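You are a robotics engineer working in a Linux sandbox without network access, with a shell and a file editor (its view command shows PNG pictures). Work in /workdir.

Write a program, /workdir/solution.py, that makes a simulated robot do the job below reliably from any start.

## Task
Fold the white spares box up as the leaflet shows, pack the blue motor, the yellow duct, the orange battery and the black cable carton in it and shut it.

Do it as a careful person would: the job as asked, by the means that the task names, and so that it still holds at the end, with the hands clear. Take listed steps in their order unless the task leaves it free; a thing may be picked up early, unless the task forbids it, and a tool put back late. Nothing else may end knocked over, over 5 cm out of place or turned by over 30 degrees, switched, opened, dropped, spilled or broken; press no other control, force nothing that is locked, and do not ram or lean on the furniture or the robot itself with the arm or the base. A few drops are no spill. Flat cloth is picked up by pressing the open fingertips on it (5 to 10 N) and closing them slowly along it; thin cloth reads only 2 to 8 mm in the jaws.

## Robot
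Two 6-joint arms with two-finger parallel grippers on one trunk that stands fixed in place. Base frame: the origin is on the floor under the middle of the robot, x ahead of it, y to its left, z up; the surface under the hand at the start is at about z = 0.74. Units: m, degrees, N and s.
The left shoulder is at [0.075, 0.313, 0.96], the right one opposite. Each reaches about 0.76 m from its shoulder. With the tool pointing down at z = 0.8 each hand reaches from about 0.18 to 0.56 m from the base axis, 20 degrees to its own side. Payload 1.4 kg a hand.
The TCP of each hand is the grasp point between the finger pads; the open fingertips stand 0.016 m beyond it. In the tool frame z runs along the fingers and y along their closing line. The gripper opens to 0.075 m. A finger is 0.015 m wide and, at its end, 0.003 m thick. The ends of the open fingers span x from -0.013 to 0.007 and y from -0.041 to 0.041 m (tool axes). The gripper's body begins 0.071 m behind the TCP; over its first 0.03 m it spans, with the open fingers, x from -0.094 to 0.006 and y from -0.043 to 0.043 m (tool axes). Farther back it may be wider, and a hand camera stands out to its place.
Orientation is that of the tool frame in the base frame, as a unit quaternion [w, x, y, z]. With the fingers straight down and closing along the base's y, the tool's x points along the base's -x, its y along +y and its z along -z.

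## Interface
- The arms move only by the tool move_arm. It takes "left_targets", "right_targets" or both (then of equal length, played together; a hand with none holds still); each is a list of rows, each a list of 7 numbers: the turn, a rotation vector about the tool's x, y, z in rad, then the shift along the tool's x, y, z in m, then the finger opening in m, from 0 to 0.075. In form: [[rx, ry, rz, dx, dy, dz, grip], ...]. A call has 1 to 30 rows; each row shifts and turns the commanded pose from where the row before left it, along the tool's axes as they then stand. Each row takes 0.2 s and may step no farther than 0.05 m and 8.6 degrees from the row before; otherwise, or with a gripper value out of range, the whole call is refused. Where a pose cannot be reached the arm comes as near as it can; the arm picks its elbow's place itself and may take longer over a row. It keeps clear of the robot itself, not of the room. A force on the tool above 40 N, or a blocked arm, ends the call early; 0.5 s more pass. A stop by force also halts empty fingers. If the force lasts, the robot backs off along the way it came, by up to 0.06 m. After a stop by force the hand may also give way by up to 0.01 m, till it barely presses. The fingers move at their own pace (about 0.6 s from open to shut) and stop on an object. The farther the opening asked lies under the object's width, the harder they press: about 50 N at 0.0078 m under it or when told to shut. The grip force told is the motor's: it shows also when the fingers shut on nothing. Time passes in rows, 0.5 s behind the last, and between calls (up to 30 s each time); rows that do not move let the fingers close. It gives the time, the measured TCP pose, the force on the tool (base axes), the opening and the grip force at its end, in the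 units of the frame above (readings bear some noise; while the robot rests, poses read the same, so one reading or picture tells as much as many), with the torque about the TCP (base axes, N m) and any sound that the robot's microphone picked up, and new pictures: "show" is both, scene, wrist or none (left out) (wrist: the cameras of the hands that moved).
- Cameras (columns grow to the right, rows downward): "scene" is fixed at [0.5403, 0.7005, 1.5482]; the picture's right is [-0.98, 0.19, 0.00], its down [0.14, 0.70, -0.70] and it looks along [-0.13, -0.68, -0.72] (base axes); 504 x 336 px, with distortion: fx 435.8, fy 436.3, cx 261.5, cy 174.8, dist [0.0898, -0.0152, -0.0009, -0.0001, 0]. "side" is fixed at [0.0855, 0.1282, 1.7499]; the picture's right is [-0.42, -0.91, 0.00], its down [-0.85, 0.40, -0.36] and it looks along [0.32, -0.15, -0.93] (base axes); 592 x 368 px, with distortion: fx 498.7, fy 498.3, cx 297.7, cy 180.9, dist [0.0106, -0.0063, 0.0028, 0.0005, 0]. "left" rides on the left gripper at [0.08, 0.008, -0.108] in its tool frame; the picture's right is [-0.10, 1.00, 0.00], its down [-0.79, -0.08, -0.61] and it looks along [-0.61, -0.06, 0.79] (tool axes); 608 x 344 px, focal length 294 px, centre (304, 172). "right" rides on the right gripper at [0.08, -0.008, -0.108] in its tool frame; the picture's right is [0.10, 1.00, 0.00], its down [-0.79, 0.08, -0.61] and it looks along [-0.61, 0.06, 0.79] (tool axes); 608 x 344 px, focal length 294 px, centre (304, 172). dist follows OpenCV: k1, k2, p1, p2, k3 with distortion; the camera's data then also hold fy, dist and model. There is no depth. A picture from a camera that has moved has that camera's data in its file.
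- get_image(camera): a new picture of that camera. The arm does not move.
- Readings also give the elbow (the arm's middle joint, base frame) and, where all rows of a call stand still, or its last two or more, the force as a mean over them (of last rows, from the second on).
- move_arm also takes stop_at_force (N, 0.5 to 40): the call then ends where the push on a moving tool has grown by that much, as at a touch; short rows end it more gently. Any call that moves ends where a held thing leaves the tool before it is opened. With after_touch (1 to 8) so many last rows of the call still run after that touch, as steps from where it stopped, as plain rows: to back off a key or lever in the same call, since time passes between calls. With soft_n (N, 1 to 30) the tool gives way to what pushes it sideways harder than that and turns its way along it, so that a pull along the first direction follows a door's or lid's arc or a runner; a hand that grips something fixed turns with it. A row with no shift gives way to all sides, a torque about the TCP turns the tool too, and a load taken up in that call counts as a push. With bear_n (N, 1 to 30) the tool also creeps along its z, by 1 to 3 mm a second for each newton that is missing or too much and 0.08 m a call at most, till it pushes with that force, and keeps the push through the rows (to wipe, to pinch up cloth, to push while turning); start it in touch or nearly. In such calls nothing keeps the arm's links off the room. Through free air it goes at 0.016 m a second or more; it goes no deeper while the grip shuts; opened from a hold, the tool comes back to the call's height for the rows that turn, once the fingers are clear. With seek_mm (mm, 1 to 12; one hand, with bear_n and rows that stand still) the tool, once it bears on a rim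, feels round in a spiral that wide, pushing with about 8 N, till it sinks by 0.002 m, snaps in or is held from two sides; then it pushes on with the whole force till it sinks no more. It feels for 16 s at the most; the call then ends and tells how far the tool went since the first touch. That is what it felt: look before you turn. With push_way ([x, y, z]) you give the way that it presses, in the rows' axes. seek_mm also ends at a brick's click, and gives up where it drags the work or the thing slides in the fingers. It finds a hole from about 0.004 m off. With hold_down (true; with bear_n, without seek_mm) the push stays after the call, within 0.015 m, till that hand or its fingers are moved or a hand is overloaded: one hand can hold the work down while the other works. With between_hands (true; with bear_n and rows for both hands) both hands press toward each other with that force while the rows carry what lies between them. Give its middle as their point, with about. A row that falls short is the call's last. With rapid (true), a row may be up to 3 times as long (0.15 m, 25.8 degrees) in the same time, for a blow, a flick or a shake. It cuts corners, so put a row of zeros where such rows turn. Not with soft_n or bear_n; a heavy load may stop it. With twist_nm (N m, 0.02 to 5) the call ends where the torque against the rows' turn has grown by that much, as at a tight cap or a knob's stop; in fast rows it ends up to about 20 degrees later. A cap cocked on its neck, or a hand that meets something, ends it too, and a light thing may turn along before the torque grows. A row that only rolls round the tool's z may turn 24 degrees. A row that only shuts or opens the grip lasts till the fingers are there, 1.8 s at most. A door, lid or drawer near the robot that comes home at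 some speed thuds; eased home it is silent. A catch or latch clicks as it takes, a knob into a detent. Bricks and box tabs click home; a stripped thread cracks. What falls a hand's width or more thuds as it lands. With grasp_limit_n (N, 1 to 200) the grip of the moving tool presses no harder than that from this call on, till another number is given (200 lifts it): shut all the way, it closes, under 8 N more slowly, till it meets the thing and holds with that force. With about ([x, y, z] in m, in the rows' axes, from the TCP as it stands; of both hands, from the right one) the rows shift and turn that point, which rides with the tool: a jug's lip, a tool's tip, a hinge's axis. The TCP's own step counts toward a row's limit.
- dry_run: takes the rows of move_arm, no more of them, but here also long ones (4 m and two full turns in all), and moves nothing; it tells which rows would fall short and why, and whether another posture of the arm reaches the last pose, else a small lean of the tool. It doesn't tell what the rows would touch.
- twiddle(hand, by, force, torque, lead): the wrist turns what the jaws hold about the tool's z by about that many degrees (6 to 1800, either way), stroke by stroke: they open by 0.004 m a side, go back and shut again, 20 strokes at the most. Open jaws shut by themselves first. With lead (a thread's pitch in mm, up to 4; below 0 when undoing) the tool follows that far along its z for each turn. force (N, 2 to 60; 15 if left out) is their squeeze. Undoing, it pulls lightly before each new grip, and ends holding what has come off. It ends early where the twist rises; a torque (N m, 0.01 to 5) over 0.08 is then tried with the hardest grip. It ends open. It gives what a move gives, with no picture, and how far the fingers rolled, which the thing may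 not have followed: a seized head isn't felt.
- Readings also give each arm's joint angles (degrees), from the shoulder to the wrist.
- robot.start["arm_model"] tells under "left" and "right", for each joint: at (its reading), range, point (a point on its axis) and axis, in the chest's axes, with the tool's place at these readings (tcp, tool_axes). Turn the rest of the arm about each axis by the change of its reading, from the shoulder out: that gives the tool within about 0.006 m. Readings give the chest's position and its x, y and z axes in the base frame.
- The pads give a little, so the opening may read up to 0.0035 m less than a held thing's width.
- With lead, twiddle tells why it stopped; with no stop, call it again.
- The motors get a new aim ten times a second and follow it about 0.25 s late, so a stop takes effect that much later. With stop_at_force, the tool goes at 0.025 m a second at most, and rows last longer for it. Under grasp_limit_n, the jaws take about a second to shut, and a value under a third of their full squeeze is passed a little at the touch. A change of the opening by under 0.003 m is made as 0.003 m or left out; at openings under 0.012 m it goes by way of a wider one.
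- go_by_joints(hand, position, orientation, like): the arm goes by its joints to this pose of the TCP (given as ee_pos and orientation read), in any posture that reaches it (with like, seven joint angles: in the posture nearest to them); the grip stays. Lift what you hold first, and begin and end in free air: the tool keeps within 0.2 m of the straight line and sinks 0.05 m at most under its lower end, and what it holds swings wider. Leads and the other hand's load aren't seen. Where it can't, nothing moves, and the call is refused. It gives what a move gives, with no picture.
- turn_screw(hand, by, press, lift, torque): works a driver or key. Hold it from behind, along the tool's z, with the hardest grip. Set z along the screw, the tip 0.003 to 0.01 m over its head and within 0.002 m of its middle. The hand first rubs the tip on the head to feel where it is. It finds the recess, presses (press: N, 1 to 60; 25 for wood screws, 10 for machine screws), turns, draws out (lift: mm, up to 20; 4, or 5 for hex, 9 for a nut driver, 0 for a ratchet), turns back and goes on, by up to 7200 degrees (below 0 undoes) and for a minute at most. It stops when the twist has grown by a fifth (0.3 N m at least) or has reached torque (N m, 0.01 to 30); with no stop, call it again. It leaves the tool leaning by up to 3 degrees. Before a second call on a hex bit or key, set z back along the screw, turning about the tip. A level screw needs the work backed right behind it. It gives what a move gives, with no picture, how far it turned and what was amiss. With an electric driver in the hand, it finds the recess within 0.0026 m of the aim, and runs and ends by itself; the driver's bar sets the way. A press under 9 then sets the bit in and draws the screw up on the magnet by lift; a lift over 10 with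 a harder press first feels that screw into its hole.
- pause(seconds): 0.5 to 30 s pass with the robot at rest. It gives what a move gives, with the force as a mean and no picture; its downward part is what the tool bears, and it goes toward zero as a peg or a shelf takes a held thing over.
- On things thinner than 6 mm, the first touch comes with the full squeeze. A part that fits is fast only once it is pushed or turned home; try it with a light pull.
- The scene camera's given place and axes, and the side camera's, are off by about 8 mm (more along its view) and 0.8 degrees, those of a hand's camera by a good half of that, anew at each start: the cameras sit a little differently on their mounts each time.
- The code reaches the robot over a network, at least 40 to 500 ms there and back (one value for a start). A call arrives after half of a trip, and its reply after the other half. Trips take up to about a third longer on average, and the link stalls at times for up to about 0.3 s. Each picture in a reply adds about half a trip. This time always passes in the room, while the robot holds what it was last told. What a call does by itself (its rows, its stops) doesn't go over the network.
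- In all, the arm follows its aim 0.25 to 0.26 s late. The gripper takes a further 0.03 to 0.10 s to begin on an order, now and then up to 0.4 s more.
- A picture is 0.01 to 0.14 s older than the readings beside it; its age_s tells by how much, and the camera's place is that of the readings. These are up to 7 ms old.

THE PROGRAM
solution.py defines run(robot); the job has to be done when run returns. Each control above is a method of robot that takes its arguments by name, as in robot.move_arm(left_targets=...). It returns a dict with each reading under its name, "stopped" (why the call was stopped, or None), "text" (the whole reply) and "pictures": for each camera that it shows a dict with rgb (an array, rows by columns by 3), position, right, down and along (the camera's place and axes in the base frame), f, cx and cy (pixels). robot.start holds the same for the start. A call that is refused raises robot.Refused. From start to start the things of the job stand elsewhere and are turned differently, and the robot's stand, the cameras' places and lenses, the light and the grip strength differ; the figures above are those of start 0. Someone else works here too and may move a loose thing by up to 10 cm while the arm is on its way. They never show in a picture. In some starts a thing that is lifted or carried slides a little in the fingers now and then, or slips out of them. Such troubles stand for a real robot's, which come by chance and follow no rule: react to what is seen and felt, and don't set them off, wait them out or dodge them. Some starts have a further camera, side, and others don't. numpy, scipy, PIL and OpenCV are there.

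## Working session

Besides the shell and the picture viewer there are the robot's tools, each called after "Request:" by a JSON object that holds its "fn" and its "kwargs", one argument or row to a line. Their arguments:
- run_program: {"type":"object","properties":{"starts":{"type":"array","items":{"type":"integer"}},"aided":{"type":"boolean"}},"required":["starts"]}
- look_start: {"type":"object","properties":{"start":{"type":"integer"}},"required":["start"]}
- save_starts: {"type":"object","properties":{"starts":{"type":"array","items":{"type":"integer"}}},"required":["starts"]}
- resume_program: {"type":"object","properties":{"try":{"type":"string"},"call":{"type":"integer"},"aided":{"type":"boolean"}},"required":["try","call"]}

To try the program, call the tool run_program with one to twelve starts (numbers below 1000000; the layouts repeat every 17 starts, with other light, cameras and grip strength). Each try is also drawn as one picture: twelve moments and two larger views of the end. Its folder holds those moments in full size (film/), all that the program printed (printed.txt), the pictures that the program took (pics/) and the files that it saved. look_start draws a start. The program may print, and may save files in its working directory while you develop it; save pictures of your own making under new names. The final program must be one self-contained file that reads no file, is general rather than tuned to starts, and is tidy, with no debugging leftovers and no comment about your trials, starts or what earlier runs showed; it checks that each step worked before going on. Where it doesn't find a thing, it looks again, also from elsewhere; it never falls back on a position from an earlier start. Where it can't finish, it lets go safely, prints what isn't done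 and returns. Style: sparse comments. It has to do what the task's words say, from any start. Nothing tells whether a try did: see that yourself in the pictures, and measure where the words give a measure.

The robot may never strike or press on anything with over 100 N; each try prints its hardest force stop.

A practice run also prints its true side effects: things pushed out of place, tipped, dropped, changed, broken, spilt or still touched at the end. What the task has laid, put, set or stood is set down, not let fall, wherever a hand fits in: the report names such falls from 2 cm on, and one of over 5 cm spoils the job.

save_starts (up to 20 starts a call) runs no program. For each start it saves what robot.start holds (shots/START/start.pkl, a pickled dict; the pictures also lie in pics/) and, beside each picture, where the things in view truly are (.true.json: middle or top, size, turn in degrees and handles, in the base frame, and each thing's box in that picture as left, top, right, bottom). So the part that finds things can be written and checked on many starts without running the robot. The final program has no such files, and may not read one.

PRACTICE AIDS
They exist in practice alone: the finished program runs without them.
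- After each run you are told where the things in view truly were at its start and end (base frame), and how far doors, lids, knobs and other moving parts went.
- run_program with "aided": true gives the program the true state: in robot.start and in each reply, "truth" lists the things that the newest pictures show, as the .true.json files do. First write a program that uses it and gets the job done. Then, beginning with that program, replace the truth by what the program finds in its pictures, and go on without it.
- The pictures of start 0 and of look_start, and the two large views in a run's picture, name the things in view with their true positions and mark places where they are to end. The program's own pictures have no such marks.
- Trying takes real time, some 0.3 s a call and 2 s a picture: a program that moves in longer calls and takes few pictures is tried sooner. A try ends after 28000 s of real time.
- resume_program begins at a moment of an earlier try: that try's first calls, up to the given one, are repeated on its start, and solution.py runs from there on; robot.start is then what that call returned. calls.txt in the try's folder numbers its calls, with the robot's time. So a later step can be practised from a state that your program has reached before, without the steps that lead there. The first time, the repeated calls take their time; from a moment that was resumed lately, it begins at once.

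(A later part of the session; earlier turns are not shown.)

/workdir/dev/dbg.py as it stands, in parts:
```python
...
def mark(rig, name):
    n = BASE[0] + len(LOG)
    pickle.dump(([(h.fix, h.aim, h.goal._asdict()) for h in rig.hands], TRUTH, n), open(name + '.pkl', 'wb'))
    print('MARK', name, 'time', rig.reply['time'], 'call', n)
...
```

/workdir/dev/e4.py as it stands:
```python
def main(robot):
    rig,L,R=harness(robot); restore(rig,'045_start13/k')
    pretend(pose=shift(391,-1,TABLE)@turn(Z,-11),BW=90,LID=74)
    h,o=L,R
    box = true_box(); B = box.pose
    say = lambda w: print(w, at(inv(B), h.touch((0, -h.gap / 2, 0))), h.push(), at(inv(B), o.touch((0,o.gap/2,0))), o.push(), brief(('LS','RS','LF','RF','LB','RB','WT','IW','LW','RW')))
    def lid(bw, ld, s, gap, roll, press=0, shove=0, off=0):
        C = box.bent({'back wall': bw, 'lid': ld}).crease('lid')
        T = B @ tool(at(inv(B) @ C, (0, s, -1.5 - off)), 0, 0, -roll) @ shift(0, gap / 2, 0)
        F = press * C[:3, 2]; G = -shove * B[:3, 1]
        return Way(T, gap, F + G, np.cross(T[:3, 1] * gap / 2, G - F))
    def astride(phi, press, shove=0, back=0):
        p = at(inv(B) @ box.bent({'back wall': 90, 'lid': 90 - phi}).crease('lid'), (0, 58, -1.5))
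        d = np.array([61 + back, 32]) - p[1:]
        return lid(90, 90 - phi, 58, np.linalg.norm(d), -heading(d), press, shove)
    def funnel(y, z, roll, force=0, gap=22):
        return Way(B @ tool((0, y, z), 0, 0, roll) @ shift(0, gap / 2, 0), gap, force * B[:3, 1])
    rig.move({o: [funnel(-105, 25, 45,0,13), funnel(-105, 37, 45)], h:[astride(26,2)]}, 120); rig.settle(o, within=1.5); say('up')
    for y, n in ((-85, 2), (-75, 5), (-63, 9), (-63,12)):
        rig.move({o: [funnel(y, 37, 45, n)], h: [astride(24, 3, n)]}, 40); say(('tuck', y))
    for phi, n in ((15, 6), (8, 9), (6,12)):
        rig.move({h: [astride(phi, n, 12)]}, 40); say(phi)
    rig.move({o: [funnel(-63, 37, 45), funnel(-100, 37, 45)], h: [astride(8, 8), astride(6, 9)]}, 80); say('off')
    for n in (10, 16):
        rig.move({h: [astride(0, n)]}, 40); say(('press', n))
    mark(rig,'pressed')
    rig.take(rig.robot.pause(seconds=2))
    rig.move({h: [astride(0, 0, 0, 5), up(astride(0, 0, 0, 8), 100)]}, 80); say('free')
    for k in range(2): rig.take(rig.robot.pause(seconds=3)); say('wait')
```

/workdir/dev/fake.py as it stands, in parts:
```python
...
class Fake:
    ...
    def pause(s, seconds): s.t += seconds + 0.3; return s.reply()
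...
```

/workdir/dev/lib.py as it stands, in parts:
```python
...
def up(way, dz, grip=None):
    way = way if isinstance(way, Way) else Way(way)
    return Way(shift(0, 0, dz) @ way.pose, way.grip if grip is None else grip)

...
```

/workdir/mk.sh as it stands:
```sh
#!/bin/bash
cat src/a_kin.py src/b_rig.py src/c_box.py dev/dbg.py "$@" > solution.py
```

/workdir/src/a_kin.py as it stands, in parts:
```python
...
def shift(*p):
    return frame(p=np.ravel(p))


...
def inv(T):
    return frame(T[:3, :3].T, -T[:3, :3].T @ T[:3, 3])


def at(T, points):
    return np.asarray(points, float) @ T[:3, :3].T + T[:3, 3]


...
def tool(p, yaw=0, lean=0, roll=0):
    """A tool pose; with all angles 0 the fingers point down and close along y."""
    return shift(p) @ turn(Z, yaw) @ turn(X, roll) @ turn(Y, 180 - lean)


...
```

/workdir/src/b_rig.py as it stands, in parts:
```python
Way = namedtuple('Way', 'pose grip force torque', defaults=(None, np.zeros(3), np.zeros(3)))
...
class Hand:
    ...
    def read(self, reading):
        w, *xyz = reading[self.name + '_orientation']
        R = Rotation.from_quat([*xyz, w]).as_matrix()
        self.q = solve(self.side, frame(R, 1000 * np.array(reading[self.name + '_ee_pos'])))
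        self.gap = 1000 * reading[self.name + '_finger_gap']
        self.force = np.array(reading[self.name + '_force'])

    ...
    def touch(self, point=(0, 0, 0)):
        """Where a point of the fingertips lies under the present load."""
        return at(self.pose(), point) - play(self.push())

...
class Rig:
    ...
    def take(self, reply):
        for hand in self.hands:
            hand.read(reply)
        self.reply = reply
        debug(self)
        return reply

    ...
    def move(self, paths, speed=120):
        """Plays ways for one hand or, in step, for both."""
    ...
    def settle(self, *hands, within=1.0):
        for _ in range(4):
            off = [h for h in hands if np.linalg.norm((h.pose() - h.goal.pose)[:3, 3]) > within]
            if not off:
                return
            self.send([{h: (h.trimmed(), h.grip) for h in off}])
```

```bash
cd /workdir && python - <<'E'
s=open('dev/e4.py').read()
i=s.index("    rig.move({o: [funnel(-105")
s=s[:i].replace('(0, 58, -1.5)','(0, 64, -1.5)').replace('90 - phi, 58,','90 - phi, 64,').replace("""force=0, gap=22):
        return Way(B @ tool((0, y, z), 0, 0, roll) @ shift(0, gap / 2, 0), gap, force * B[:3, 1])""","""force=0, gap=14.5, down=0):
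        return Way(B @ tool((0, y, z), 0, 0, roll) @ shift(0, gap / 2, 0), gap, force * B[:3, 1] - down * Z)""")+'''
    rig.move({o: [funnel(-105, 25, 45,0,13), funnel(-105, 42, 35)], h:[astride(26,2)]}, 120); rig.settle(o, within=1.5); say('up')
    for y, n in ((-85, 2), (-73, 6), (-61, 12)):
        rig.move({o: [funnel(y, 42, 35, n, down=-0.4*n)], h: [astride(24, 3+0.3*n, 0.7*n)]}, 40); say(('tuck', y))
    mark(rig,'tucked')
    rig.move({o: [funnel(-61, 36, 35, 11, down=2)], h: [astride(24, 6, 8)]}, 40); say('seat')
    for phi, n in ((18, 12), (14, 18), (10,24), (8, 30)):
        rig.move({h: [astride(phi, n, 8)]}, 40); say(phi)
        if at(inv(B), h.touch((0, -h.gap / 2, 0)))[2] < 58: break
    rig.move({o: [funnel(-61, 36, 35)], h: [astride(10, 8)]}, 80); say('eased')
    rig.move({o: [Way(o.goal.pose @ shift(0,0,-40))], h: [astride(8, 8)]}, 80); say('off')
    for n in (10, 16, 24):
        rig.move({h: [astride(0, n)]}, 40); say(('press', n))
    mark(rig,'pressed')
    rig.take(rig.robot.pause(seconds=2))
    rig.move({h: [astride(0, 0, 0, 5), up(astride(0, 0, 0, 8), 100)]}, 80); say('free')
    for k in range(2): rig.take(rig.robot.pause(seconds=3)); say('wait')
'''
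open('dev/e4.py','w').write(s)
E
./mk.sh dev/clear.py dev/lib.py dev/e4.py && python dev/fake.py
```

```text
 fake ok, time 30
```

Request:
{"fn": "resume_program", "kwargs": {
  "try": "runs/045_start13",
  "call": 398,
  "aided": true
}}

```text
start 13: the program ran to its end; ended at 692 s after 20 calls; force stops 0; side effects: none; picture: runs/047_start13/film.png
truly, at the start (base frame, m): white spares box middle [0.365, 0.034, 0.741], turned -98.0 degrees; blue motor middle [0.445, 0.357, 0.754], turned -2.0 degrees; white spares box inside top [0.367, 0.034, 0.743], turned -98.0 degrees; yellow duct middle [0.388, 0.245, 0.753], turned -75.0 degrees; orange battery middle [0.396, -0.182, 0.75], turned -99.0 degrees; black cable carton middle [0.605, -0.148, 0.749], turned 174.0 degrees; white spares box right side middle [0.347, -0.087, 0.741], turned to 0.0 degrees (shut 90.0, open 0.0); white spares box right front ear middle [0.267, -0.075, 0.741], turned to -0.0 degrees (shut 90.0, open 0.0); white spares box left front ear middle [0.302, 0.166, 0.741], turned to -0.0 degrees (shut 90.0, open 0.0); white spares box left side middle [0.383, 0.155, 0.741], turned to 0.0 degrees (shut 90.0, open 0.0); white spares box right back ear middle [0.426, -0.098, 0.741], turned to 0.0 degrees (shut 90.0, open 0.0); white spares box front wall middle [0.286, 0.045, 0.741], turned to -0.0 degrees (shut 90.0, open 0.0); white spares box left back ear middle [0.461, 0.143, 0.741], turned to 0.0 degrees (shut 90.0, open 0.0); white spares box wall top middle [0.263, 0.049, 0.741], turned to -0.0 degrees (shut 90.0, open 0.0); white spares box inner wall middle [0.239, 0.052, 0.741], turned to -0.0 degrees (shut 90.0, open 0.0); white spares box back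 wall middle [0.444, 0.022, 0.741], turned to -0.0 degrees (shut 90.0, open 0.0)
truly, at the end (base frame, m): white spares box middle [0.389, -0.007, 0.741], turned -12.0 degrees; white spares box inside top [0.389, -0.005, 0.743], turned -12.0 degrees; white spares box wall top middle [0.378, -0.062, 0.783], turned to 81.9 degrees (shut 90.0, open 0.0); white spares box front wall middle [0.377, -0.065, 0.762], turned to 89.3 degrees (shut 90.0, open 0.0); white spares box inner wall middle [0.378, -0.058, 0.763], turned to 97.0 degrees (shut 90.0, open 0.0); white spares box lid flap middle [0.379, -0.054, 0.76], turned to 83.1 degrees (shut 90.0, open 0.0); white spares box lid middle [0.39, 0.0, 0.779], turned to 96.3 degrees (shut 90.0, open 0.0); white spares box back wall middle [0.401, 0.052, 0.762], turned to 87.1 degrees (shut 90.0, open 0.0); white spares box left lid wing middle [0.295, 0.018, 0.764], turned to 89.2 degrees (shut 90.0, open 0.0); white spares box left side middle [0.289, 0.013, 0.762], turned to 89.8 degrees (shut 90.0, open 0.0); white spares box right side middle [0.488, -0.027, 0.762], turned to 89.9 degrees (shut 90.0, open 0.0); spares box leaflet middle [0.781, -0.008, 0.873], turned -90.0 degrees; spinner nut middle [0.365, 0.455, 0.749], turned -90.0 degrees
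truly, parts that move: white spares box right side turns from 90 (shut) to 0 (open) degrees: 0 at the start, 0 to 90 on the way, 89.9 at the end; white spares box right front ear turns from 90 (shut) to 0 (open) degrees: -0 at the start, -0 to -0 on the way, -0 at the end; white spares box left front ear turns from 90 (shut) to 0 (open) degrees: -0 at the start, -0 to -0 on the way, -0 at the end; white spares box left side turns from 90 (shut) to 0 (open) degrees: 0 at the start, 0 to 89.8 on the way, 89.8 at the end; white spares box right back ear turns from 90 (shut) to 0 (open) degrees: 0 at the start, 0 to 94.6 on the way, 89.3 at the end; white spares box front wall turns from 90 (shut) to 0 (open) degrees: -0 at the start, -0 to 90.7 on the way, 89.3 at the end; white spares box left back ear turns from 90 (shut) to 0 (open) degrees: 0 at the start, 0 to 0 on the way, 0 at the end; white spares box wall top turns from 90 (shut) to 0 (open) degrees: -0 at the start, -0 to 81.9 on the way, 81.9 at the end
up [-0.6  2.8 61.2] [0.7 0.2 4.9] [ -0.2 -95.   34.2] [-0.4 -0.1  1. ] [389 -9 741 y-11 t0] FW=89.3 BW=90.6 LID=72.0 FL=49.6
('tuck', -85) [-0.7  2.8 61.1] [-0.7 -1.7  0. ] [  2.2 -77.6  46.7] [-0.3  2.8  0.5] [389 -9 741 y-11 t0] FW=89.3 BW=90.6 LID=72.9 FL=53.9
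('tuck', -73) [-0.8 -0.1 69. ] [-1.  -5.3 -3.2] [  2.2 -60.9  48.9] [0.7 6.6 1.3] [388 -14 741 y-11 t0] FW=89.5 BW=90.6 LID=64.6 FL=99.9
('tuck', -61) [-1.3  0.4 69.6] [ -1.9 -10.4  -5.1] [  1.5 -59.6  50.4] [ 2.6 17.  -1. ] [388 -14 741 y-11 t0] FW=90.7 BW=90.9 LID=64.3 FL=103.7
MARK tucked time 668.1 call 406
seat [-1.3 -4.3 70.8] [-1.5 -8.6 -3.1] [  0.1 -53.6  43.9] [ 2.2 13.1 -3.8] [389 -7 741 y-11 t0] FW=90.6 BW=90.8 LID=67.9 FL=103.8
18 [-2.  -5.5 68. ] [ -2.2 -10.8 -13.6] [  0.3 -53.8  40. ] [ 2.  12.6 -3.1] [389 -7 741 y-11 t0] FW=90.6 BW=90.9 LID=69.9 FL=103.8
14 [-0.8 -5.9 51.2] [ -2.7  -9.5 -17.7] [  0.6 -52.1  39.8] [ 1.8 11.7 -1.9] [389 -5 741 y-11 t0] FW=90.5 BW=90.1 LID=85.5 FL=115.6
eased [ 0.5 -4.2 48.4] [-0.6 -0.  -6.5] [  2.3 -51.2  37.6] [-0.1  0.6  1.5] [389 -5 741 y-11 t0] FW=89.3 BW=86.5 LID=91.2 FL=97.3
off [-0.4 -5.3 41.8] [-0.3  0.5 -5. ] [  1.5 -71.   74.7] [-0.5 -1.8  3.2] [389 -7 741 y-12 t0] FW=89.3 BW=87.2 LID=96.3 FL=83.1
('press', 10) [-0.6 -4.6 42. ] [  0.    0.5 -11.4] [  1.4 -71.   74.6] [-0.4 -1.8  3.4] [389 -7 741 y-12 t0] FW=89.3 BW=87.2 LID=96.3 FL=83.1
('press', 16) [-0.1 -4.1 41.7] [  0.    1.4 -18.5] [  1.4 -71.2  74.6] [-0.4 -1.8  3.4] [389 -7 741 y-12 t0] FW=89.3 BW=87.2 LID=96.4 FL=83.1
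('press', 24) [-0.9 -4.4 41.3] [  0.2   2.6 -27.4] [  1.4 -71.3  74.7] [-0.5 -1.8  3.3] [389 -7 741 y-12 t0] FW=89.3 BW=87.2 LID=96.4 FL=83.1
MARK pressed time 678.6 call 414
free [ -3.2  -5.3 132.9] [ 0.7 -0.3  8.9] [  1.2 -71.7  74.6] [-0.4 -1.5  3.1] [389 -7 741 y-12 t0] FW=89.3 BW=87.1 LID=96.3 FL=83.1
wait [ -3.   -5.4 133.2] [ 0.6 -0.4  8.9] [  1.1 -71.8  74.7] [-0.4 -1.5  3. ] [389 -7 741 y-12 t0] FW=89.3 BW=87.1 LID=96.3 FL=83.1
wait [ -2.9  -6.2 133.9] [ 0.6 -0.1  9.1] [  1.1 -72.1  74.7] [-0.4 -1.4  2.9] [389 -7 741 y-12 t0] FW=89.3 BW=87.1 LID=96.3 FL=83.1
```

View /workdir/runs/047_start13/film.png

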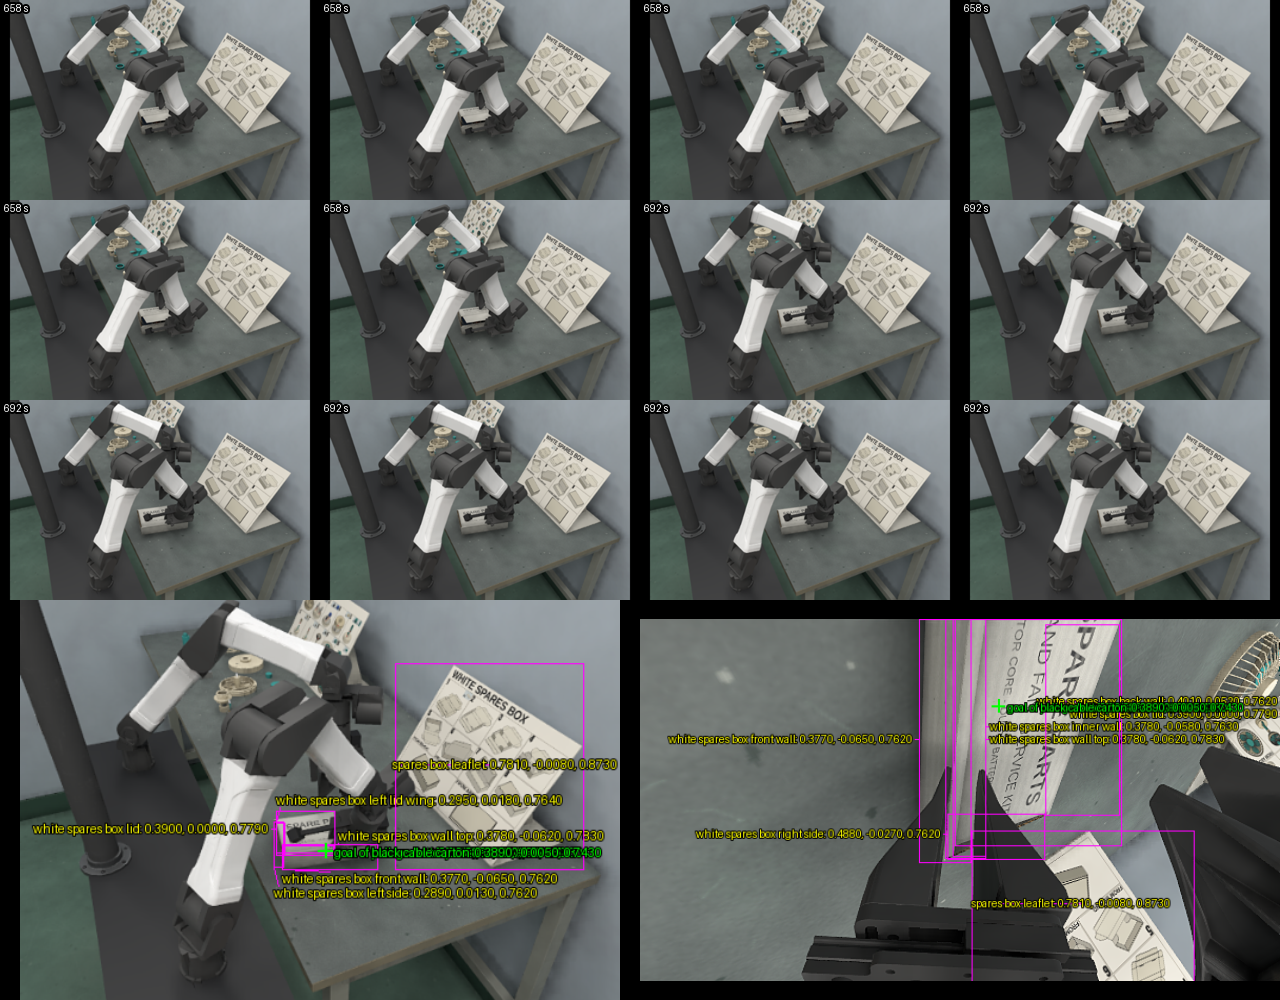

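```bash
cd /workdir
cp dev/e4.py dev/shut_ok.py; python - <<'E'
import json,glob
for s in range(17):
    d={}
    for f in glob.glob(f'/workdir/shots/{s}/pics/*.true.json'):
        j=json.load(open(f))
        for t in (j if isinstance(j,list) else j.get('things',j)):
            d[t['name']]=t
    g=lambda n: (lambda t: f"({t['centre'][0]*1000:.0f},{t['centre'][1]*1000:.0f},{t['yaw']:.0f})")(d[n]) if n in d else None
    print(s,*[g(n) for n in('white spares box','blue motor','yellow duct','orange battery','black cable carton','spares box leaflet')])
print(list(d))
E
```

```text
0 (442,69,101) (340,307,-18) (546,265,122) (260,-199,-120) (348,-211,-78) None
1 (416,74,70) (542,318,79) (383,293,-23) (495,-211,147) (394,-202,-25) None
2 (521,13,91) (681,214,172) (485,271,12) (494,-320,-27) (416,-216,39) None
3 (431,58,-65) (549,329,-21) (364,364,-78) (472,-148,64) (669,-94,158) None
4 (444,-65,-107) (565,163,112) (453,170,-113) (469,-282,101) (638,-285,-123) None
5 (265,56,-72) (480,324,113) (368,293,35) (210,-169,-56) (458,-162,160) None
6 (371,-70,-108) (477,234,-65) (441,118,-11) (321,-312,-59) (488,-353,-95) None
7 (410,22,159) (324,259,-72) (596,156,-93) (651,-354,143) (437,-332,-13) None
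8 (296,27,-80) (314,230,98) (318,329,74) (524,-238,112) (323,-209,122) None
9 (372,-9,-178) (363,293,112) (234,279,-159) (263,-267,-101) (477,-306,-77) None
10 (258,-127,-90) (496,23,-42) (460,225,76) (430,-344,-67) (338,-335,120) None
11 (320,-127,-119) (306,129,-38) (416,148,-115) (329,-433,-28) (280,-331,15) None
12 (355,-9,-116) (295,239,-1) (560,128,32) (317,-175,159) (337,-254,131) None
13 (365,34,-98) (445,357,-2) (388,245,-75) (396,-182,-99) (605,-148,174) None
14 (359,-51,-95) (519,168,50) (458,278,-168) (441,-258,21) (346,-259,-139) None
15 (467,-28,-1) (296,20,-57) (303,237,-42) (420,-284,102) (599,-272,42) None
16 (336,39,-4) (304,344,138) (620,385,-30) (288,-182,2) (415,-197,71) None
['white spares box', 'blue motor', 'white spares box inside', 'yellow duct', 'orange battery', 'black cable carton', 'white spares box inner wall', 'white spares box wall top', 'white spares box lid flap', 'white spares box lid', 'white spares box front wall', 'white spares box left lid wing', 'white spares box back wall', 'white spares box left front ear', 'white spares box right front ear', 'white spares box left back ear']
```

View /workdir/v/top.png

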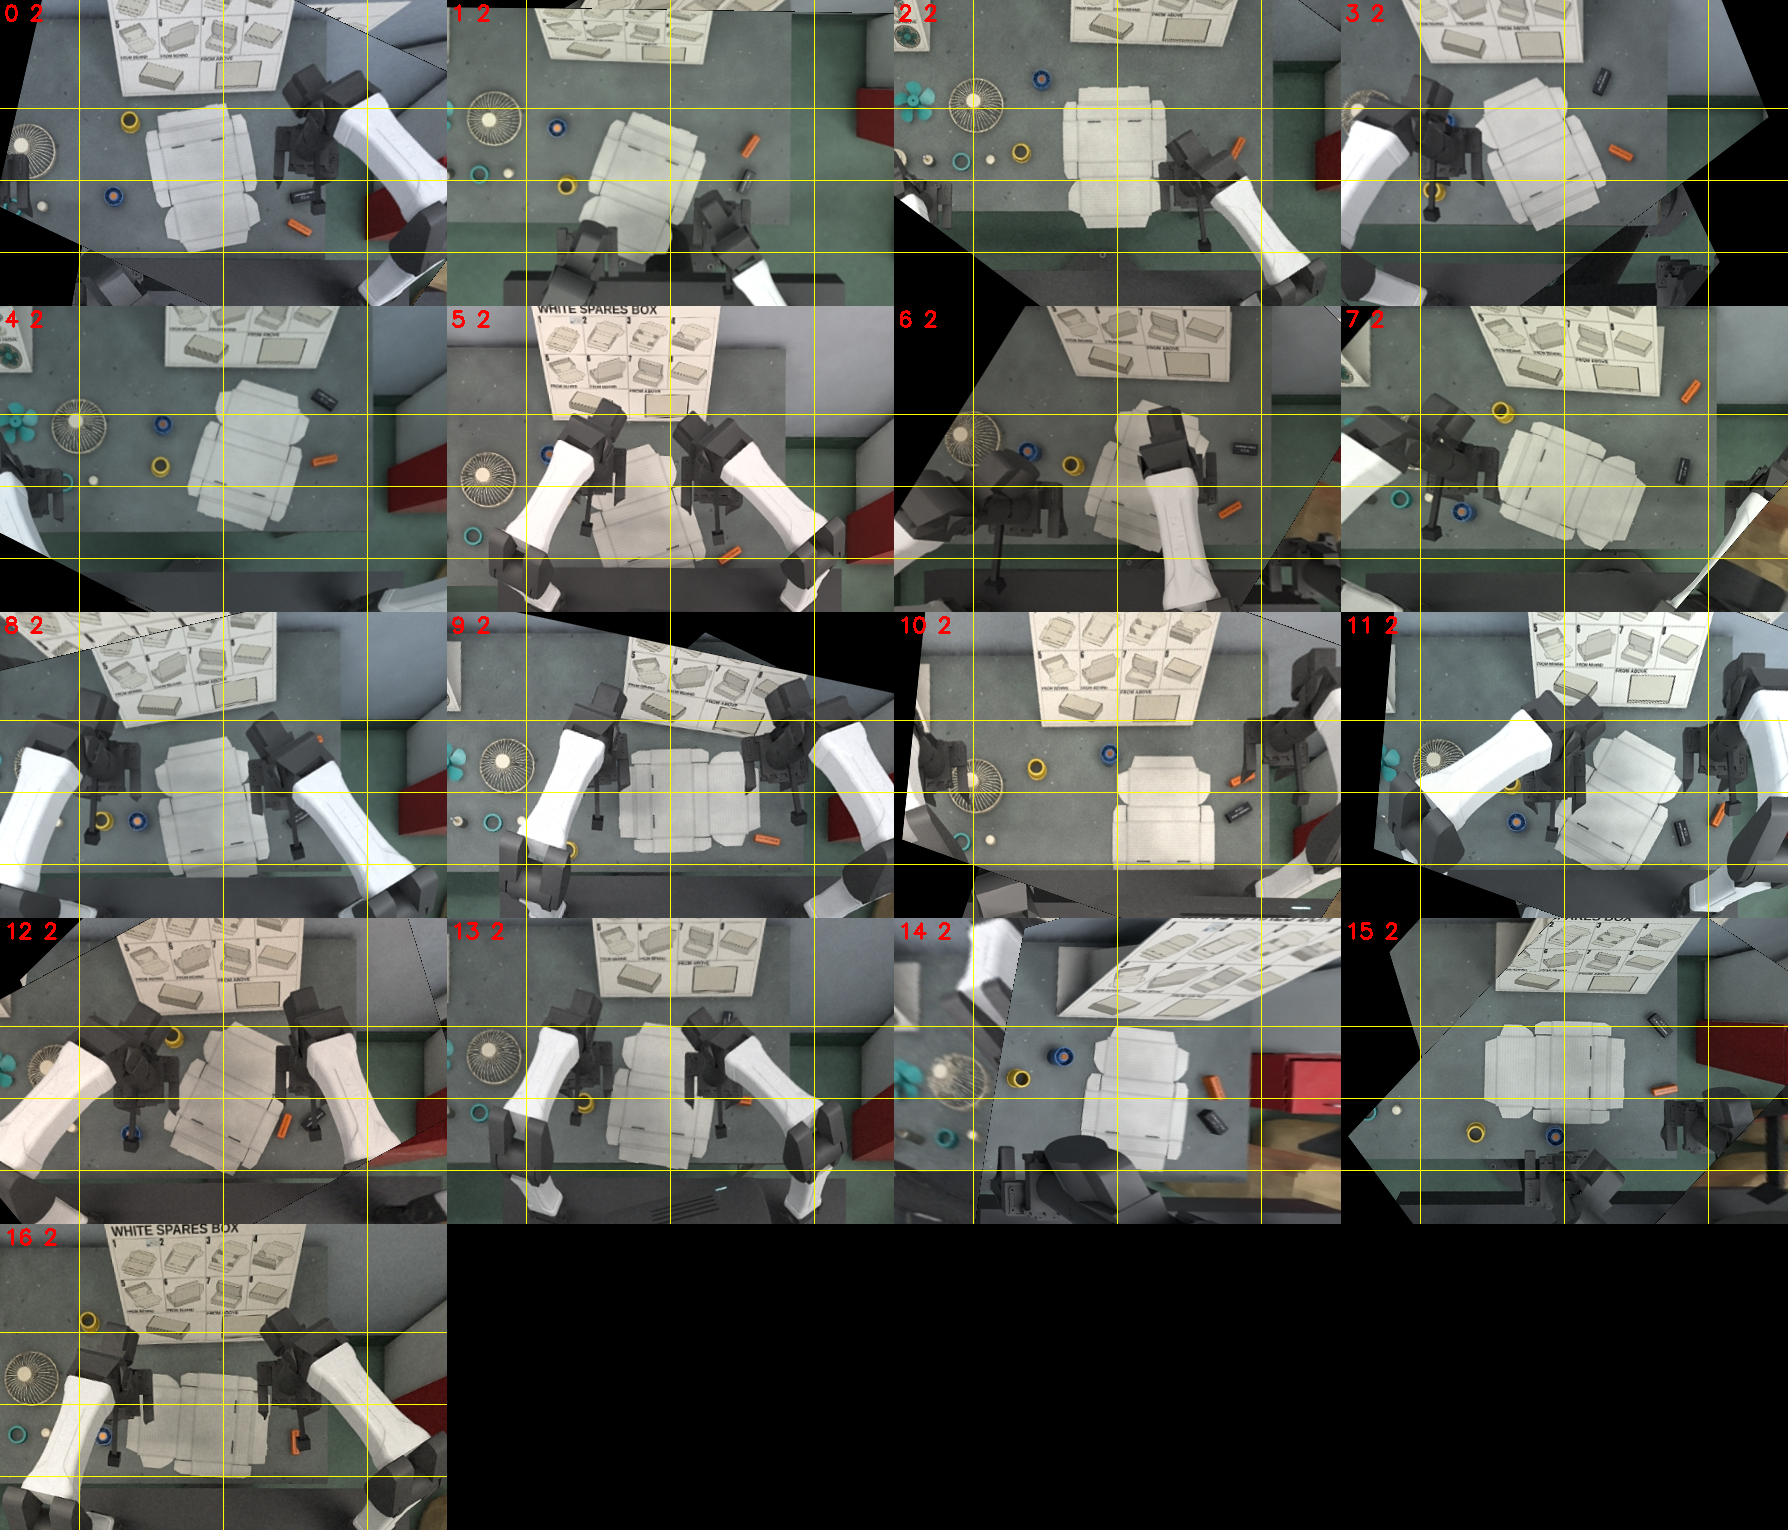

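```bash
cd /workdir && python - <<'E'
import pickle,numpy as np
np.set_printoptions(precision=0,suppress=True,linewidth=200)
for s in range(17):
    d=pickle.load(open(f'shots/{s}/start.pkl','rb')); P=d['pictures']
    print(s,'L',np.array(d['left_ee_pos'])*1e3,'R',np.array(d['right_ee_pos'])*1e3,*[f"{n} {np.array(P[n]['position'])*1e3} f{P[n]['f']:.0f} {P[n]['rgb'].shape[1]}" for n in('scene','side') if n in P], P['left']['f'],P['left']['rgb'].shape)
print(P['scene'].keys(),P['left'].keys(), d.keys())
E
cat dev/fit0.py dev/a3.py dev/tips.py dev/e1.py dev/e2.py dev/e3.py | cut -c1-260
```

```text
0 L [241. 488. 997.] R [ 313. -116.  953.] scene [ 540.  700. 1548.] f436 504 side [  86.  128. 1750.] f499 592 293.7 (344, 608, 3)
1 L [ 277.  185. 1025.] R [319. -96. 953.] scene [ 374.  757. 1366.] f422 504 side [ 676.   42. 2076.] f499 592 293.7 (344, 608, 3)
2 L [264. 462. 975.] R [ 309. -122.  995.] scene [ 274.  644. 1567.] f457 504 side [ 183.  152. 2127.] f495 592 293.7 (344, 608, 3)
3 L [341. 198. 952.] R [ 289. -425.  950.] scene [ 817. -544. 1570.] f416 504 side [ 129. -179. 1787.] f499 592 293.7 (344, 608, 3)
4 L [280. 436. 952.] R [ 299. -554.  953.] scene [ 503.  788. 1378.] f457 504 side [ 168.  178. 1805.] f394 592 293.7 (344, 608, 3)
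5 L [ 292.  166. 1000.] R [ 266.  -67. 1012.] scene [ 195. -609. 1327.] f427 504 side [  20.   61. 2039.] f499 592 293.7 (344, 608, 3)
6 L [ 264.   64. 1003.] R [ 323. -226.  951.] scene [ 729.  342. 1550.] f361 504 side [ 266. -320. 1680.] f405 592 293.7 (344, 608, 3)
7 L [321.  92. 954.] R [ 253. -478.  992.] scene [ 696.  545. 1443.] f395 504 side [ 204. -345. 1724.] f375 592 293.7 (344, 608, 3)
8 L [335. 212. 987.] R [ 306. -133.  979.] scene [ 202. -574. 1484.] f384 504 side [ 186.  -33. 1749.] f401 592 293.7 (344, 608, 3)
9 L [351. 182. 953.] R [ 352. -179.  953.] scene [ 672.  434. 1587.] f411 504 side [ 147.  153. 1782.] f373 592 293.7 (344, 608, 3)
10 L [302. 392. 952.] R [ 351. -301.  953.] scene [ 535.  494. 1616.] f410 504 side [  20.   85. 1755.] f499 592 293.7 (344, 608, 3)
11 L [275.  -2. 954.] R [ 328. -314.  951.] scene [ 232.  531. 1355.] f433 504 side [  60.  -35. 1668.] f425 592 293.7 (344, 608, 3)
12 L [318. 107. 953.] R [ 339. -202.  953.] scene [  26.  718. 1771.] f457 504 side [ 172. -120. 1709.] f449 592 293.7 (344, 608, 3)
13 L [338. 205. 952.] R [319. -87. 952.] scene [  24. -843. 1552.] f457 504 side [ -37.   43. 2017.] f499 592 293.7 (344, 608, 3)
14 L [275. 447. 990.] R [ 344. -194.  952.] scene [ 508.  757. 1438.] f444 504 side [-378. -995. 1887.] f499 592 293.7 (344, 608, 3)
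15 L [266.  58. 986.] R [ 365. -222.  953.] scene [ 234.  658. 1431.] f366 504 side [ 641.  193. 1708.] f499 592 293.7 (344, 608, 3)
16 L [310. 241. 952.] R [321. -92. 954.] scene [ -37. -558. 1849.] f457 504 side [ 176.   68. 1753.] f392 592 293.7 (344, 608, 3)
dict_keys(['position', 'right', 'down', 'along', 'f', 'cx', 'cy', 'fy', 'dist', 'model', 'age_s', 'rgb']) dict_keys(['position', 'right', 'down', 'along', 'f', 'cx', 'cy', 'age_s', 'rgb']) dict_keys(['stopped', 'text', 'time', 'left_ee_pos', 'left_orientation', 'left_force', 'left_torque', 'left_finger_gap', 'left_finger_force', 'left_joint angles', 'left_elbow', 'right_ee_pos', 'right_orientation', 'right_force', 'right_torque', 'right_finger_gap', 'right_finger_force', 'right_joint angles', 'right_elbow', 'chest position', 'chest axes', 'pictures', 'arm_model'])
import sys; sys.path.insert(0,'dev')
from kin import *
import pickle,cv2
from scipy.ndimage import map_coordinates
from scipy.optimize import least_squares
np.set_printoptions(precision=1,suppress=True,linewidth=200)
HALF=np.array([(0,240.5),(80,240.5),(91.5,208.3),(97,208.3),(97,202),(130,188),(130,142),(119.5,123),(110,112.5),(103,108),(97,106.5),(97,100.2),(102,100.2),(102,56),(105,56),(105,103),(130.5,103),(141,83),(141,56),(143,56),(143,-56),(141,-56),(141,-90),(131,-
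SLOT=np.array([(37,-51),(37,-55.5),(75,-55.5),(75,-51),(37,-51)])
def samples(step=3):
    P=[];N=[];ID=[]
    for sx in (1,-1):
      k=0
      for poly in (HALF,SLOT):
        for a,b in zip(poly[:-1],poly[1:]):
            k+=1
            L=np.linalg.norm(b-a);n=int((L-3)/step)
            if n<1: continue
            t=(b-a)/L
            for u in np.linspace(2,L-2,n):
                p=a+t*u;P.append([sx*p[0],p[1],0]);N.append([-sx*t[1],t[0],0]);ID.append(k)
    return np.array(P)/1000,np.array(N),np.array(ID)
P0,N0,ID=samples()
def cam(c): return np.array(c['position']),np.array([c['right'],c['down'],c['along']]).T
def proj(c,p,R,P):
    d=(P-p)@R;z=np.maximum(d[:,2],1e-3)
    return np.stack([c['f']*d[:,0]/z+c['cx']-.5,c['f']*d[:,1]/z+c['cy']-.5],1)
def fit(c,box,yaw,draw=None):
    p0,R0=cam(c);B=rz(yaw);P=P0@B.T+[box[0],box[1],0.74];N=N0@B.T
    P[:,2]+=np.where(np.einsum('ij,ij->i',N,p0-P)>0,0,0.003)
    g=c['rgb'].min(2).astype(np.float32);w=np.percentile(g,95)
    x=np.zeros(6)
    def pose(x): return p0+x[:3],rotm(x[3:])@R0
    for rad in (45,30,20,12,8,4,3,3):
        uv=proj(c,*pose(x),P);n=proj(c,*pose(x),P+N*1e-3)-uv;T=np.cross(N,[0,0,1.]);t=proj(c,*pose(x),P+T*1e-3)-uv
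        t/=np.linalg.norm(t,axis=1)[:,None]+1e-9;n=n-t*(n*t).sum(1)[:,None];sc=np.linalg.norm(n,axis=1);n/=sc[:,None]+1e-9
        s=np.arange(-rad-2,rad+2.01,0.25);Q=uv[:,None]+n[:,None]*s[None,:,None]
        v=map_coordinates(g,[Q[...,1],Q[...,0]],order=1,cval=np.nan)
        a,b=v[:,:-16],v[:,16:]
        d=(v[:,4:-12]-v[:,12:-4]);good=(a>0.7*w)&(b<0.7*w)&((b>0.33*w)|(ID[:,None]>len(HALF)-1))
        d=np.where(good,d,0);d=np.nan_to_num(d)*(1-0.5*np.abs(s[8:-8])/(rad+8));k=d.argmax(1);ok=d.max(1)>0.1*w
        if rad>8: ok&=(ID<len(HALF))&~np.isin(ID,[13,15,25,27])
        off=s[8:-8][k]
        if rad<=4:
            wd=np.clip(d-0.5*d.max(1)[:,None],0,None);off=(wd*s[8:-8]).sum(1)/(wd.sum(1)+1e-9)
        tgt=uv+n*off[:,None]
        f=lambda x:np.r_[((proj(c,*pose(x),P[ok])-tgt[ok])*n[ok]).sum(1),x[:3]/0.02*rad/4,x[3:]/0.2]
        r=least_squares(f,x,loss='cauchy',f_scale=rad/6,x_scale=0.01);x=r.x
    res=r.fun[:-6]
    if draw:
        I=cv2.resize(c['rgb'][...,::-1],None,fx=2,fy=2)
        for u,o in zip(proj(c,*pose(x),P),ok): cv2.circle(I,(int(u[0]*2+1),int(u[1]*2+1)),1,(0,255,0) if o else (0,0,255),-1)
        cv2.imwrite(draw,I)
    return pose(x),ok.sum(),np.median(abs(res)),ID[ok],res/sc[ok]
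if __name__=='__main__':
  out=[];RES={}
  for s in (13,14):
    D=pickle.load(open(f'runs/004_start{s}/log.pkl','rb'))
    b=[t for t in D['start']['truth'] if t['name']=='white spares box'][0]
    for i,l in enumerate(D['log']):
        h=l['h'];r=l['r']
        if h not in r.get('pictures',{}): continue
        c=r['pictures'][h]
        (p,R),n,e,ids,res=fit(c,b['centre'],b['yaw'],f'v/f_{s}_{i}.png')
        p0,R0=cam(c);tp=np.array(r[h+'_ee_pos']);tR=quat(r[h+'_orientation'])
        dR=R@R0.T;tcp=p+dR@(tp-p0)
        print(s,h,i,n,'%.2f'%e,'dTCP',(tcp-tp)*1000,'rot base',np.degrees(rotvec(dR)),'tool',np.degrees(tR.T@rotvec(dR)),np.array(r[h+'_joint angles'])[[0,1,3,4,5,6]].round())
        out.append(dict(s=s,h=h,p=p,R=R,p0=p0,R0=R0,n=n,e=e,q=r[h+'_joint angles'],qs=l['qs']))
        if n>150 and e<0.6:
            for k in set(ids): RES.setdefault(k,[]).append(np.median(res[ids==k]))
  pickle.dump(out,open('v/cal.pkl','wb'))
  print({int(k):(round(float(-np.median(v)),1),len(v)) for k,v in sorted(RES.items())})
import sys; sys.path.insert(0,'dev')
from kin import *
import pickle
from scipy.optimize import least_squares
np.set_printoptions(precision=2,suppress=True,linewidth=200)
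O=pickle.load(open('v/cal.pkl','rb'))
O=[o for o in O if o['n']>140 and o['e']<0.4]
def grav(q):
    q=np.radians(q);a,b,c=q[1],q[1]+q[2],q[1]+q[2]+q[3]
    t4=1.0*0.13*np.sin(c);t3=t4+(1.7*0.2)*np.sin(b-0.24);t2=t3+2.6*0.22*np.sin(a)
    return np.array([0,t2,t3,t4,0,0])*9.8
for s in (13,14):
  for h in ('right','left'):
    L=[o for o in O if o['s']==s and o['h']==h]
    for o in L:
        o['q6']=np.array(o['q'])[[0,1,3,4,5,6]];p,R=fk(h,o['q6']);o['cp']=R.T@(o['p0']-p);o['cR']=R.T@o['R0']
    cp=np.mean([o['cp'] for o in L],0);cR=Rot.from_matrix([o['cR'] for o in L]).mean().as_matrix()
    print(s,h,len(L),cp*1000,np.round(cR,4).tolist())
    def res(x,use,prior=True):
        x=x*use;out=[]
        for o in L:
            p0,R0=o['p0']-o['R0']@cR.T@cp,o['R0']@cR.T
            q=ik(h,p0,R0)[0]
            e=np.clip((o['qs'][-1]-q)/[0.3,0.85,0.6,0.42,0.42,0.4],-1,1)
            p,R=fk(h,q+x[:6]+x[18]*grav(q)/5+x[19]*e)
            Rb=rotm(np.radians(x[9:12]));b=np.array([0.06,0.3 if h=='left' else -0.3,0.92]);p=b+Rb@(p-b)+x[6:9]/1000;R=Rb@R
            pc=p+R@(cp+x[12:15]/1000);Rc=R@rotm(np.radians(x[15:18]))@cR
            dR=o['R']@Rc.T
            out.append(np.r_[(o['p']+dR@(p-pc)-p)*1000,np.degrees(rotvec(dR))*3])
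        return np.r_[np.ravel(out),x/np.r_[[3]*6,[20]*3,[2]*3,[4]*3,[.5]*3,1,1]] if prior else np.array(out)
    for name,idx in [('dq',range(6)),('dq+cam',[*range(6),*range(12,18)]),('base+cam',range(6,18)),('dq+t+cam',[*range(9),*range(12,18)]),('dq+cam+g+bl',[*range(6),*range(12,20)]),('all',range(20))]:
        use=np.zeros(20);use[list(idx)]=1
        r=least_squares(res,np.zeros(20),args=(use,),loss='soft_l1');e=res(r.x,use,False)
        print('  %-12s'%name,np.sqrt((e**2).mean(0))/[1,1,1,3,3,3],(r.x*use)[list(idx)].round(1))
import sys; sys.path.insert(0,'dev')
from kin import *
import pickle,cv2
from scipy.ndimage import map_coordinates
np.set_printoptions(precision=2,suppress=True,linewidth=200)
def find_tips(rgb):
    g=cv2.GaussianBlur(rgb.max(2).astype(np.float32),(0,0),0.6);out=[]
    for x0,x1 in ((190,290),(330,430)):
        w=g[105:200,x0:x1]
        dark=np.percentile(w[-25:],10);bg=np.percentile(w[:45],50)
        m=(w<(dark+bg)/2).astype(np.uint8);n,lab=cv2.connectedComponents(m)
        k=np.bincount(lab[-1][lab[-1]>0]).argmax();ys,xs=np.nonzero(lab==k);y=ys.min();x=xs[ys<=y+2].mean()
        x+=x0;y+=105
        U,V=np.meshgrid(x+np.arange(-8,8.01,.125),y+np.arange(-6,8.01,.125));z=map_coordinates(g,[V,U],order=1)
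        bg=np.median(z[:16]);m=z<(bg+np.percentile(z,3))/2
        top=V[m].min();sel=m&(V<top+4)&(V>top+1);out.append([U[sel].mean()+.5,top+.5,bg/dark])
    return np.array(out)
def tips3(c,gap):
    t=find_tips(c['rgb']);ray=np.c_[(t[:,0]-c['cx'])/c['f'],(t[:,1]-c['cy'])/c['f'],[1,1]]
    z=(gap+0.003)*0.9982/np.linalg.norm(ray[1]-ray[0]);return ray.mean(0)*z,np.degrees(np.arctan2(*(ray[1]-ray[0])[1::-1])),t
if __name__=='__main__':
  for h in ('left','right'):
    A=[]
    for s in range(17):
        d=pickle.load(open(f'shots/{s}/start.pkl','rb'));c=d['pictures'][h]
        try: m,a,t=tips3(c,d[h+'_finger_gap'])
        except Exception as e: continue
        w=c['position']+np.array([c['right'],c['down'],c['along']]).T@m
        e=quat(d[h+'_orientation']).T@(w-d[h+'_ee_pos'])*1000;A.append(e)
        print(h,s,e,round(a,1),t.ravel(),c['f'])
    print(np.median(A,0))
  for s in (13,14):
    D=pickle.load(open(f'runs/004_start{s}/log.pkl','rb'))
    for i,l in enumerate(D['log']):
        h=l['h'];r=l['r']
        if h not in r.get('pictures',{}) or r[h+'_finger_gap']<0.07: continue
        c=r['pictures'][h];m,a,t=tips3(c,r[h+'_finger_gap'])
        w=c['position']+np.array([c['right'],c['down'],c['along']]).T@m
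        print(s,h,quat(r[h+'_orientation']).T@(w-r[h+'_ee_pos'])*1000,t.ravel(),r[h+'_finger_gap'])
def main(robot):
    rig,L,R=harness(robot)
    box=true_box();B=box.pose
    loc=lambda h,pt=(0,0,0):at(inv(true_box().pose)@h.pose(),pt)
    def press(h,x,y,f=22,**k):
        T=lambda z:B@tool((x,y,z),90,**k)
        rig.move({h:[Way(T(60),0),T(8)]});rig.move({h:[T(2),Way(T(3),0,-f*Z)]},60);print('press',loc(h),h.push(),h.force)
    def lift(h):
        rig.move({h:[Way(h.goal.pose),shift(0,0,60)@h.goal.pose]})
    press(L,-116,0)
    pad=np.array([0,-37.5,0])
    def edge(a,d,n,t,roll):
        C=box.bent({'left side':-a}).crease('left side');C=B@turn(Y,-a,(-101.5,0,1.5))
        T=B@tool(at(inv(B)@C,(143+d,0,-0.5)),90,0,roll)@shift(-pad);F=C[:3,:3]@[-n,0,t]
        return Way(T,75,F,np.cross(T[:3,:3]@pad,F))
    w=edge(0,7,0,0,10);rig.move({R:[Way(shift(0,0,40)@w.pose,75),shift(0,0,8)@w.pose]});rig.settle(R)
    rig.move({R:[edge(0,7,0,-7,10)]},30);print(loc(R,pad));rig.move({R:[edge(0,0,3,-5,10),edge(0,-3,6,-4,10),edge(0,-3,5,0,10)]},30);print(loc(R,pad),R.push(),brief())
    for a in (2,10,20,30,38,10):
        rig.move({R:[edge(a,-3,5,0.8,10-a*0.2)]},50);print(a,loc(R,pad),R.push(),brief())
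    rig.move({R:[edge(6,0,1,0,10),edge(6,10,0,0,10),shift(0,0,60)@edge(6,20,0,0,10).pose]},50);lift(L);print(brief())
    mark(rig,'a')
    box=true_box();B=box.pose
    rig.move({L:[Way(B@tool((-150,0,70),90,0,-30),75)]})
    press(R,40,0,25,roll=15)
    pad=np.array([0,37.5,0])
    def under(a,r,z,f,roll):
        C=box.bent({'left side':a}).crease('left side')
        T=B@tool(at(inv(B)@C,(0,r,z)),90,0,roll)@shift(-pad);F=C[:3,2]*f
        return Way(T,75,F,np.cross(T[:3,:3]@pad,F))
    w=under(0,50,0.5,0,-35);rig.move({L:[shift(0,0,8)@w.pose]});rig.settle(L)
    rig.move({L:[under(0,50,0,-2,-35),under(0,34,0,-2,-35)]},30);print(loc(L,pad),L.push(),brief())
    for a in (15,25,35,45,55,65,75):
        rig.move({L:[under(a,33,-1.5,min(a/25,1)*4.5,-35)]},30);print(a,loc(L,pad),L.push(),brief())
    rig.move({L:[under(50,33,-1.5,0,-35),under(30,36,-1.5,0,-35)]},30);print(loc(L,pad),L.push(),brief())
    rig.move({L:[under(40,60,-1.5,0,-35)]},60);lift(R);rig.move({R:[B@tool((200,0,120),90)]});print(brief())
    mark(rig,'b')
    def pinch(a,r,g,f=0,m=0):
        C=box.bent({'left side':a}).crease('left side')
        return Way(B@tool(at(inv(B)@C,(0,r,0)),90,0,a-90),g,-f*Z,m*C[:3,0])
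    for to,wait in ((90,0),(90,20),(105,0),(120,0),(135,0),(150,0),(90,0),(60,0),(115,0),(115,0)):
        box=true_box();B=box.pose;a=box.angles['left side']
        rig.move({L:[pinch(a,55,30),pinch(a,18,30)]},80);rig.settle(L)
        rig.move({L:[pinch(a,18,0),pinch(a,18,0)]},60);g=L.gap
        s=np.sign(to-a)
        rig.move({L:[pinch(b,18,0,4,180*np.clip((b-a)/25,-1,1)) for b in np.linspace(a,to,9)]},60);print(to,'gap %.1f'%g,loc(L),L.push(),brief())
        if wait: rig.take(robot.pause(seconds=wait))
        b=to-s*min(22,abs(to-a))
        rig.move({L:[pinch(b,18,0,2),pinch(b,18,30),pinch(b,55,30)]},60);print('   ->',brief())
def main(robot):
    rig=Rig(robot);L,R=rig.left,rig.right;restore(rig,'013_start13/b')
    box=true_box();B=box.pose
    loc=lambda h,pt=(0,0,0):at(inv(true_box().pose)@h.pose(),pt)
    def press(h,x,y,f=22,**k):
        T=lambda z:B@tool((x,y,z),90,**k)
        rig.move({h:[Way(T(60),0),T(8)]});rig.move({h:[T(2),Way(T(3),0,-f*Z)]},60)
    press(R,135,0,20,roll=30)
    def pinch(a,r,g,f=0,m=0,z=0):
        C=box.bent({'left side':a}).crease('left side')
        return Way(B@tool(at(inv(B)@C,(0,r,z)),90,0,a-90),g,-f*Z,m*C[:3,0])
    def hold(t):
        while t>0: rig.take(robot.pause(seconds=min(t,30)));t-=30
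    import time
    for to,wait in ((90,0),(90,5),(90,10),(90,30),(90,60),(90,180),(125,0),(125,60)):
        box=true_box();B=box.pose;a=box.angles['left side'];t0=time.time()
        rig.move({L:[pinch(a,55,30),pinch(a,22,30)]},80)
        rig.move({L:[pinch(a,22,0),pinch(a,22,0)]+[pinch(b,22,0,2,5.5*(b-a)) for b in np.linspace(a,to,6)]},80);m=angles()['left side']
        hold(wait)
        rig.move({L:[pinch(b,22,0,2,5.5*(b-a)) for b in np.linspace(to,a+3,6)]+[pinch(a+3,22,30),pinch(a+3,55,30)]},80);x=angles()['left side']
        hold(20);print(to,wait,'max',m,'rest',x,'later',angles()['left side'],brief(),time.time()-t0)
    a=angles()['left side']
    rig.move({R:[Way(R.goal.pose),shift(0,-60,60)@R.goal.pose]})
    def shove(a,f):
        C=box.bent({'left side':a}).crease('left side')
        return Way(B@tool(at(inv(B)@C,(0,30,-3.5)),90,0,np.interp(a,[90,180],[-25,0])),0,f*C[:3,2])
    rig.move({L:[Way(shove(40,0).pose@shift(0,0,-40),0),shove(40,0),shove(a,0)]})
    press(R,135,0,30,roll=30)
    for b in (100,120,140,160,175):
        rig.move({L:[shove(b,(b-max(a,0.55*b))*5.5/30)]},50);print(b,loc(L),L.push(),brief())
    for wait,f in ((0,18),(0,30),(30,18),(120,18)):
        rig.move({L:[shove(175,f)]},50);hold(wait);print(brief(),L.push())
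        rig.move({L:[shove(b,max(b-110,0)*5.5/30) for b in (160,140,120,100,80)]},50);print(wait,f,'->',brief());hold(10);print(brief())
        rig.move({L:[shove(b,max(b-110,0)*5.5/30) for b in (100,120,140,160)]},50)
def main(robot):
    rig,L,R=harness(robot)
    box=true_box();B=box.pose;n='right side';s=1
    loc=lambda h,s=1:at(inv(B)@h.pose(),(0,-s*h.gap/2,0))
    press(rig,L,B@tool((-45,0,2),90,0,-20),32)
    f=lambda *a,**k:finger(box,n,*a,s=s,**k)
    g=30
    print(f(0,50,-1.5,10,g).pose)
    rig.move({R:[Way(shift(0,0,40)@f(0,50,-1.5,10,g).pose,g),f(0,50,5,10,g),f(0,50,-1.5,10,g,down=7)]},100);print(loc(R))
    N=9
    rig.move({R:[f(0,41,-1.5,10,g,down=5,inward=4),f(0,38,-1.5,10,g,down=4,inward=N)]},30);print(loc(R),R.push(),brief())
    for a in (5,10,15,20,25,30,35):
        rig.move({R:[f(a,38,-1.5,10,g,inward=N,across=moment(n,a)/41.5)]},30);print(a,loc(R),R.push(),brief())
        if a>7 and angles()[n]<4: break
    rig.move({R:[f(10,38,-1.5,10,g,inward=4),f(10,40,-1.5,10,g),f(10,52,-1.5,20,g)]},30);print(loc(R),brief())
    if angles()[n]<3: return
    rig.move({R:[f(0,52,-1.5,35,g,down=4),f(0,34,-1.5,35,g,down=2,inward=2)]},40);print(loc(R),brief())
    sl=lambda a:np.interp(a,[70,150],[35,10])
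    zz=lambda a:np.interp(a,[90,150],[-1.5,-4])
    for a in (15,30,45,60,75,90,105,120,135,150):
        rig.move({R:[f(a,32,zz(a),sl(a),g,across=moment(n,a)/32+np.interp(a,[135,150],[0,10]))]},50);print(a,loc(R),R.push(),brief())
    rig.take(robot.pause(seconds=4));print(brief())
    rig.move({R:[f(a,32,zz(a),sl(a),g,across=max(a-87,0)*5.3/32) for a in (135,120,105,90,80)]+[f(80,60,-1.5,10,g)]},60);print(brief())
    mark(rig,'a')
    def pinch(a,r,g,m=0):
        C=box.bent({n:a}).crease(n)
        return Way(B@tool(at(inv(B)@C,(0,r,0)),90,0,90-a),g,0*Z,m*C[:3,0])
    for d in (-5,-10,-20):
        a=angles()[n];to=a+d
        rig.move({R:[pinch(a,55,30),pinch(a,24,30),pinch(a,24,0),pinch(a,24,0),pinch(to,24,0,5*d)]},100);m=angles()[n]
        rig.move({R:[pinch(to,24,30),pinch(to,55,30)]},100);print('from',a,'forced',m,'rest',angles()[n])
    a=angles()[n];to=100
    rig.move({R:[pinch(a,55,30),pinch(a,24,30),pinch(a,24,0),pinch(a,24,0),pinch(to,24,0,150)]},100);m=angles()[n]
    rig.move({R:[pinch(85,24,0,50),pinch(70,24,40),pinch(70,55,40)]},100);print('from',a,'forced',m,'rest',angles()[n])
```

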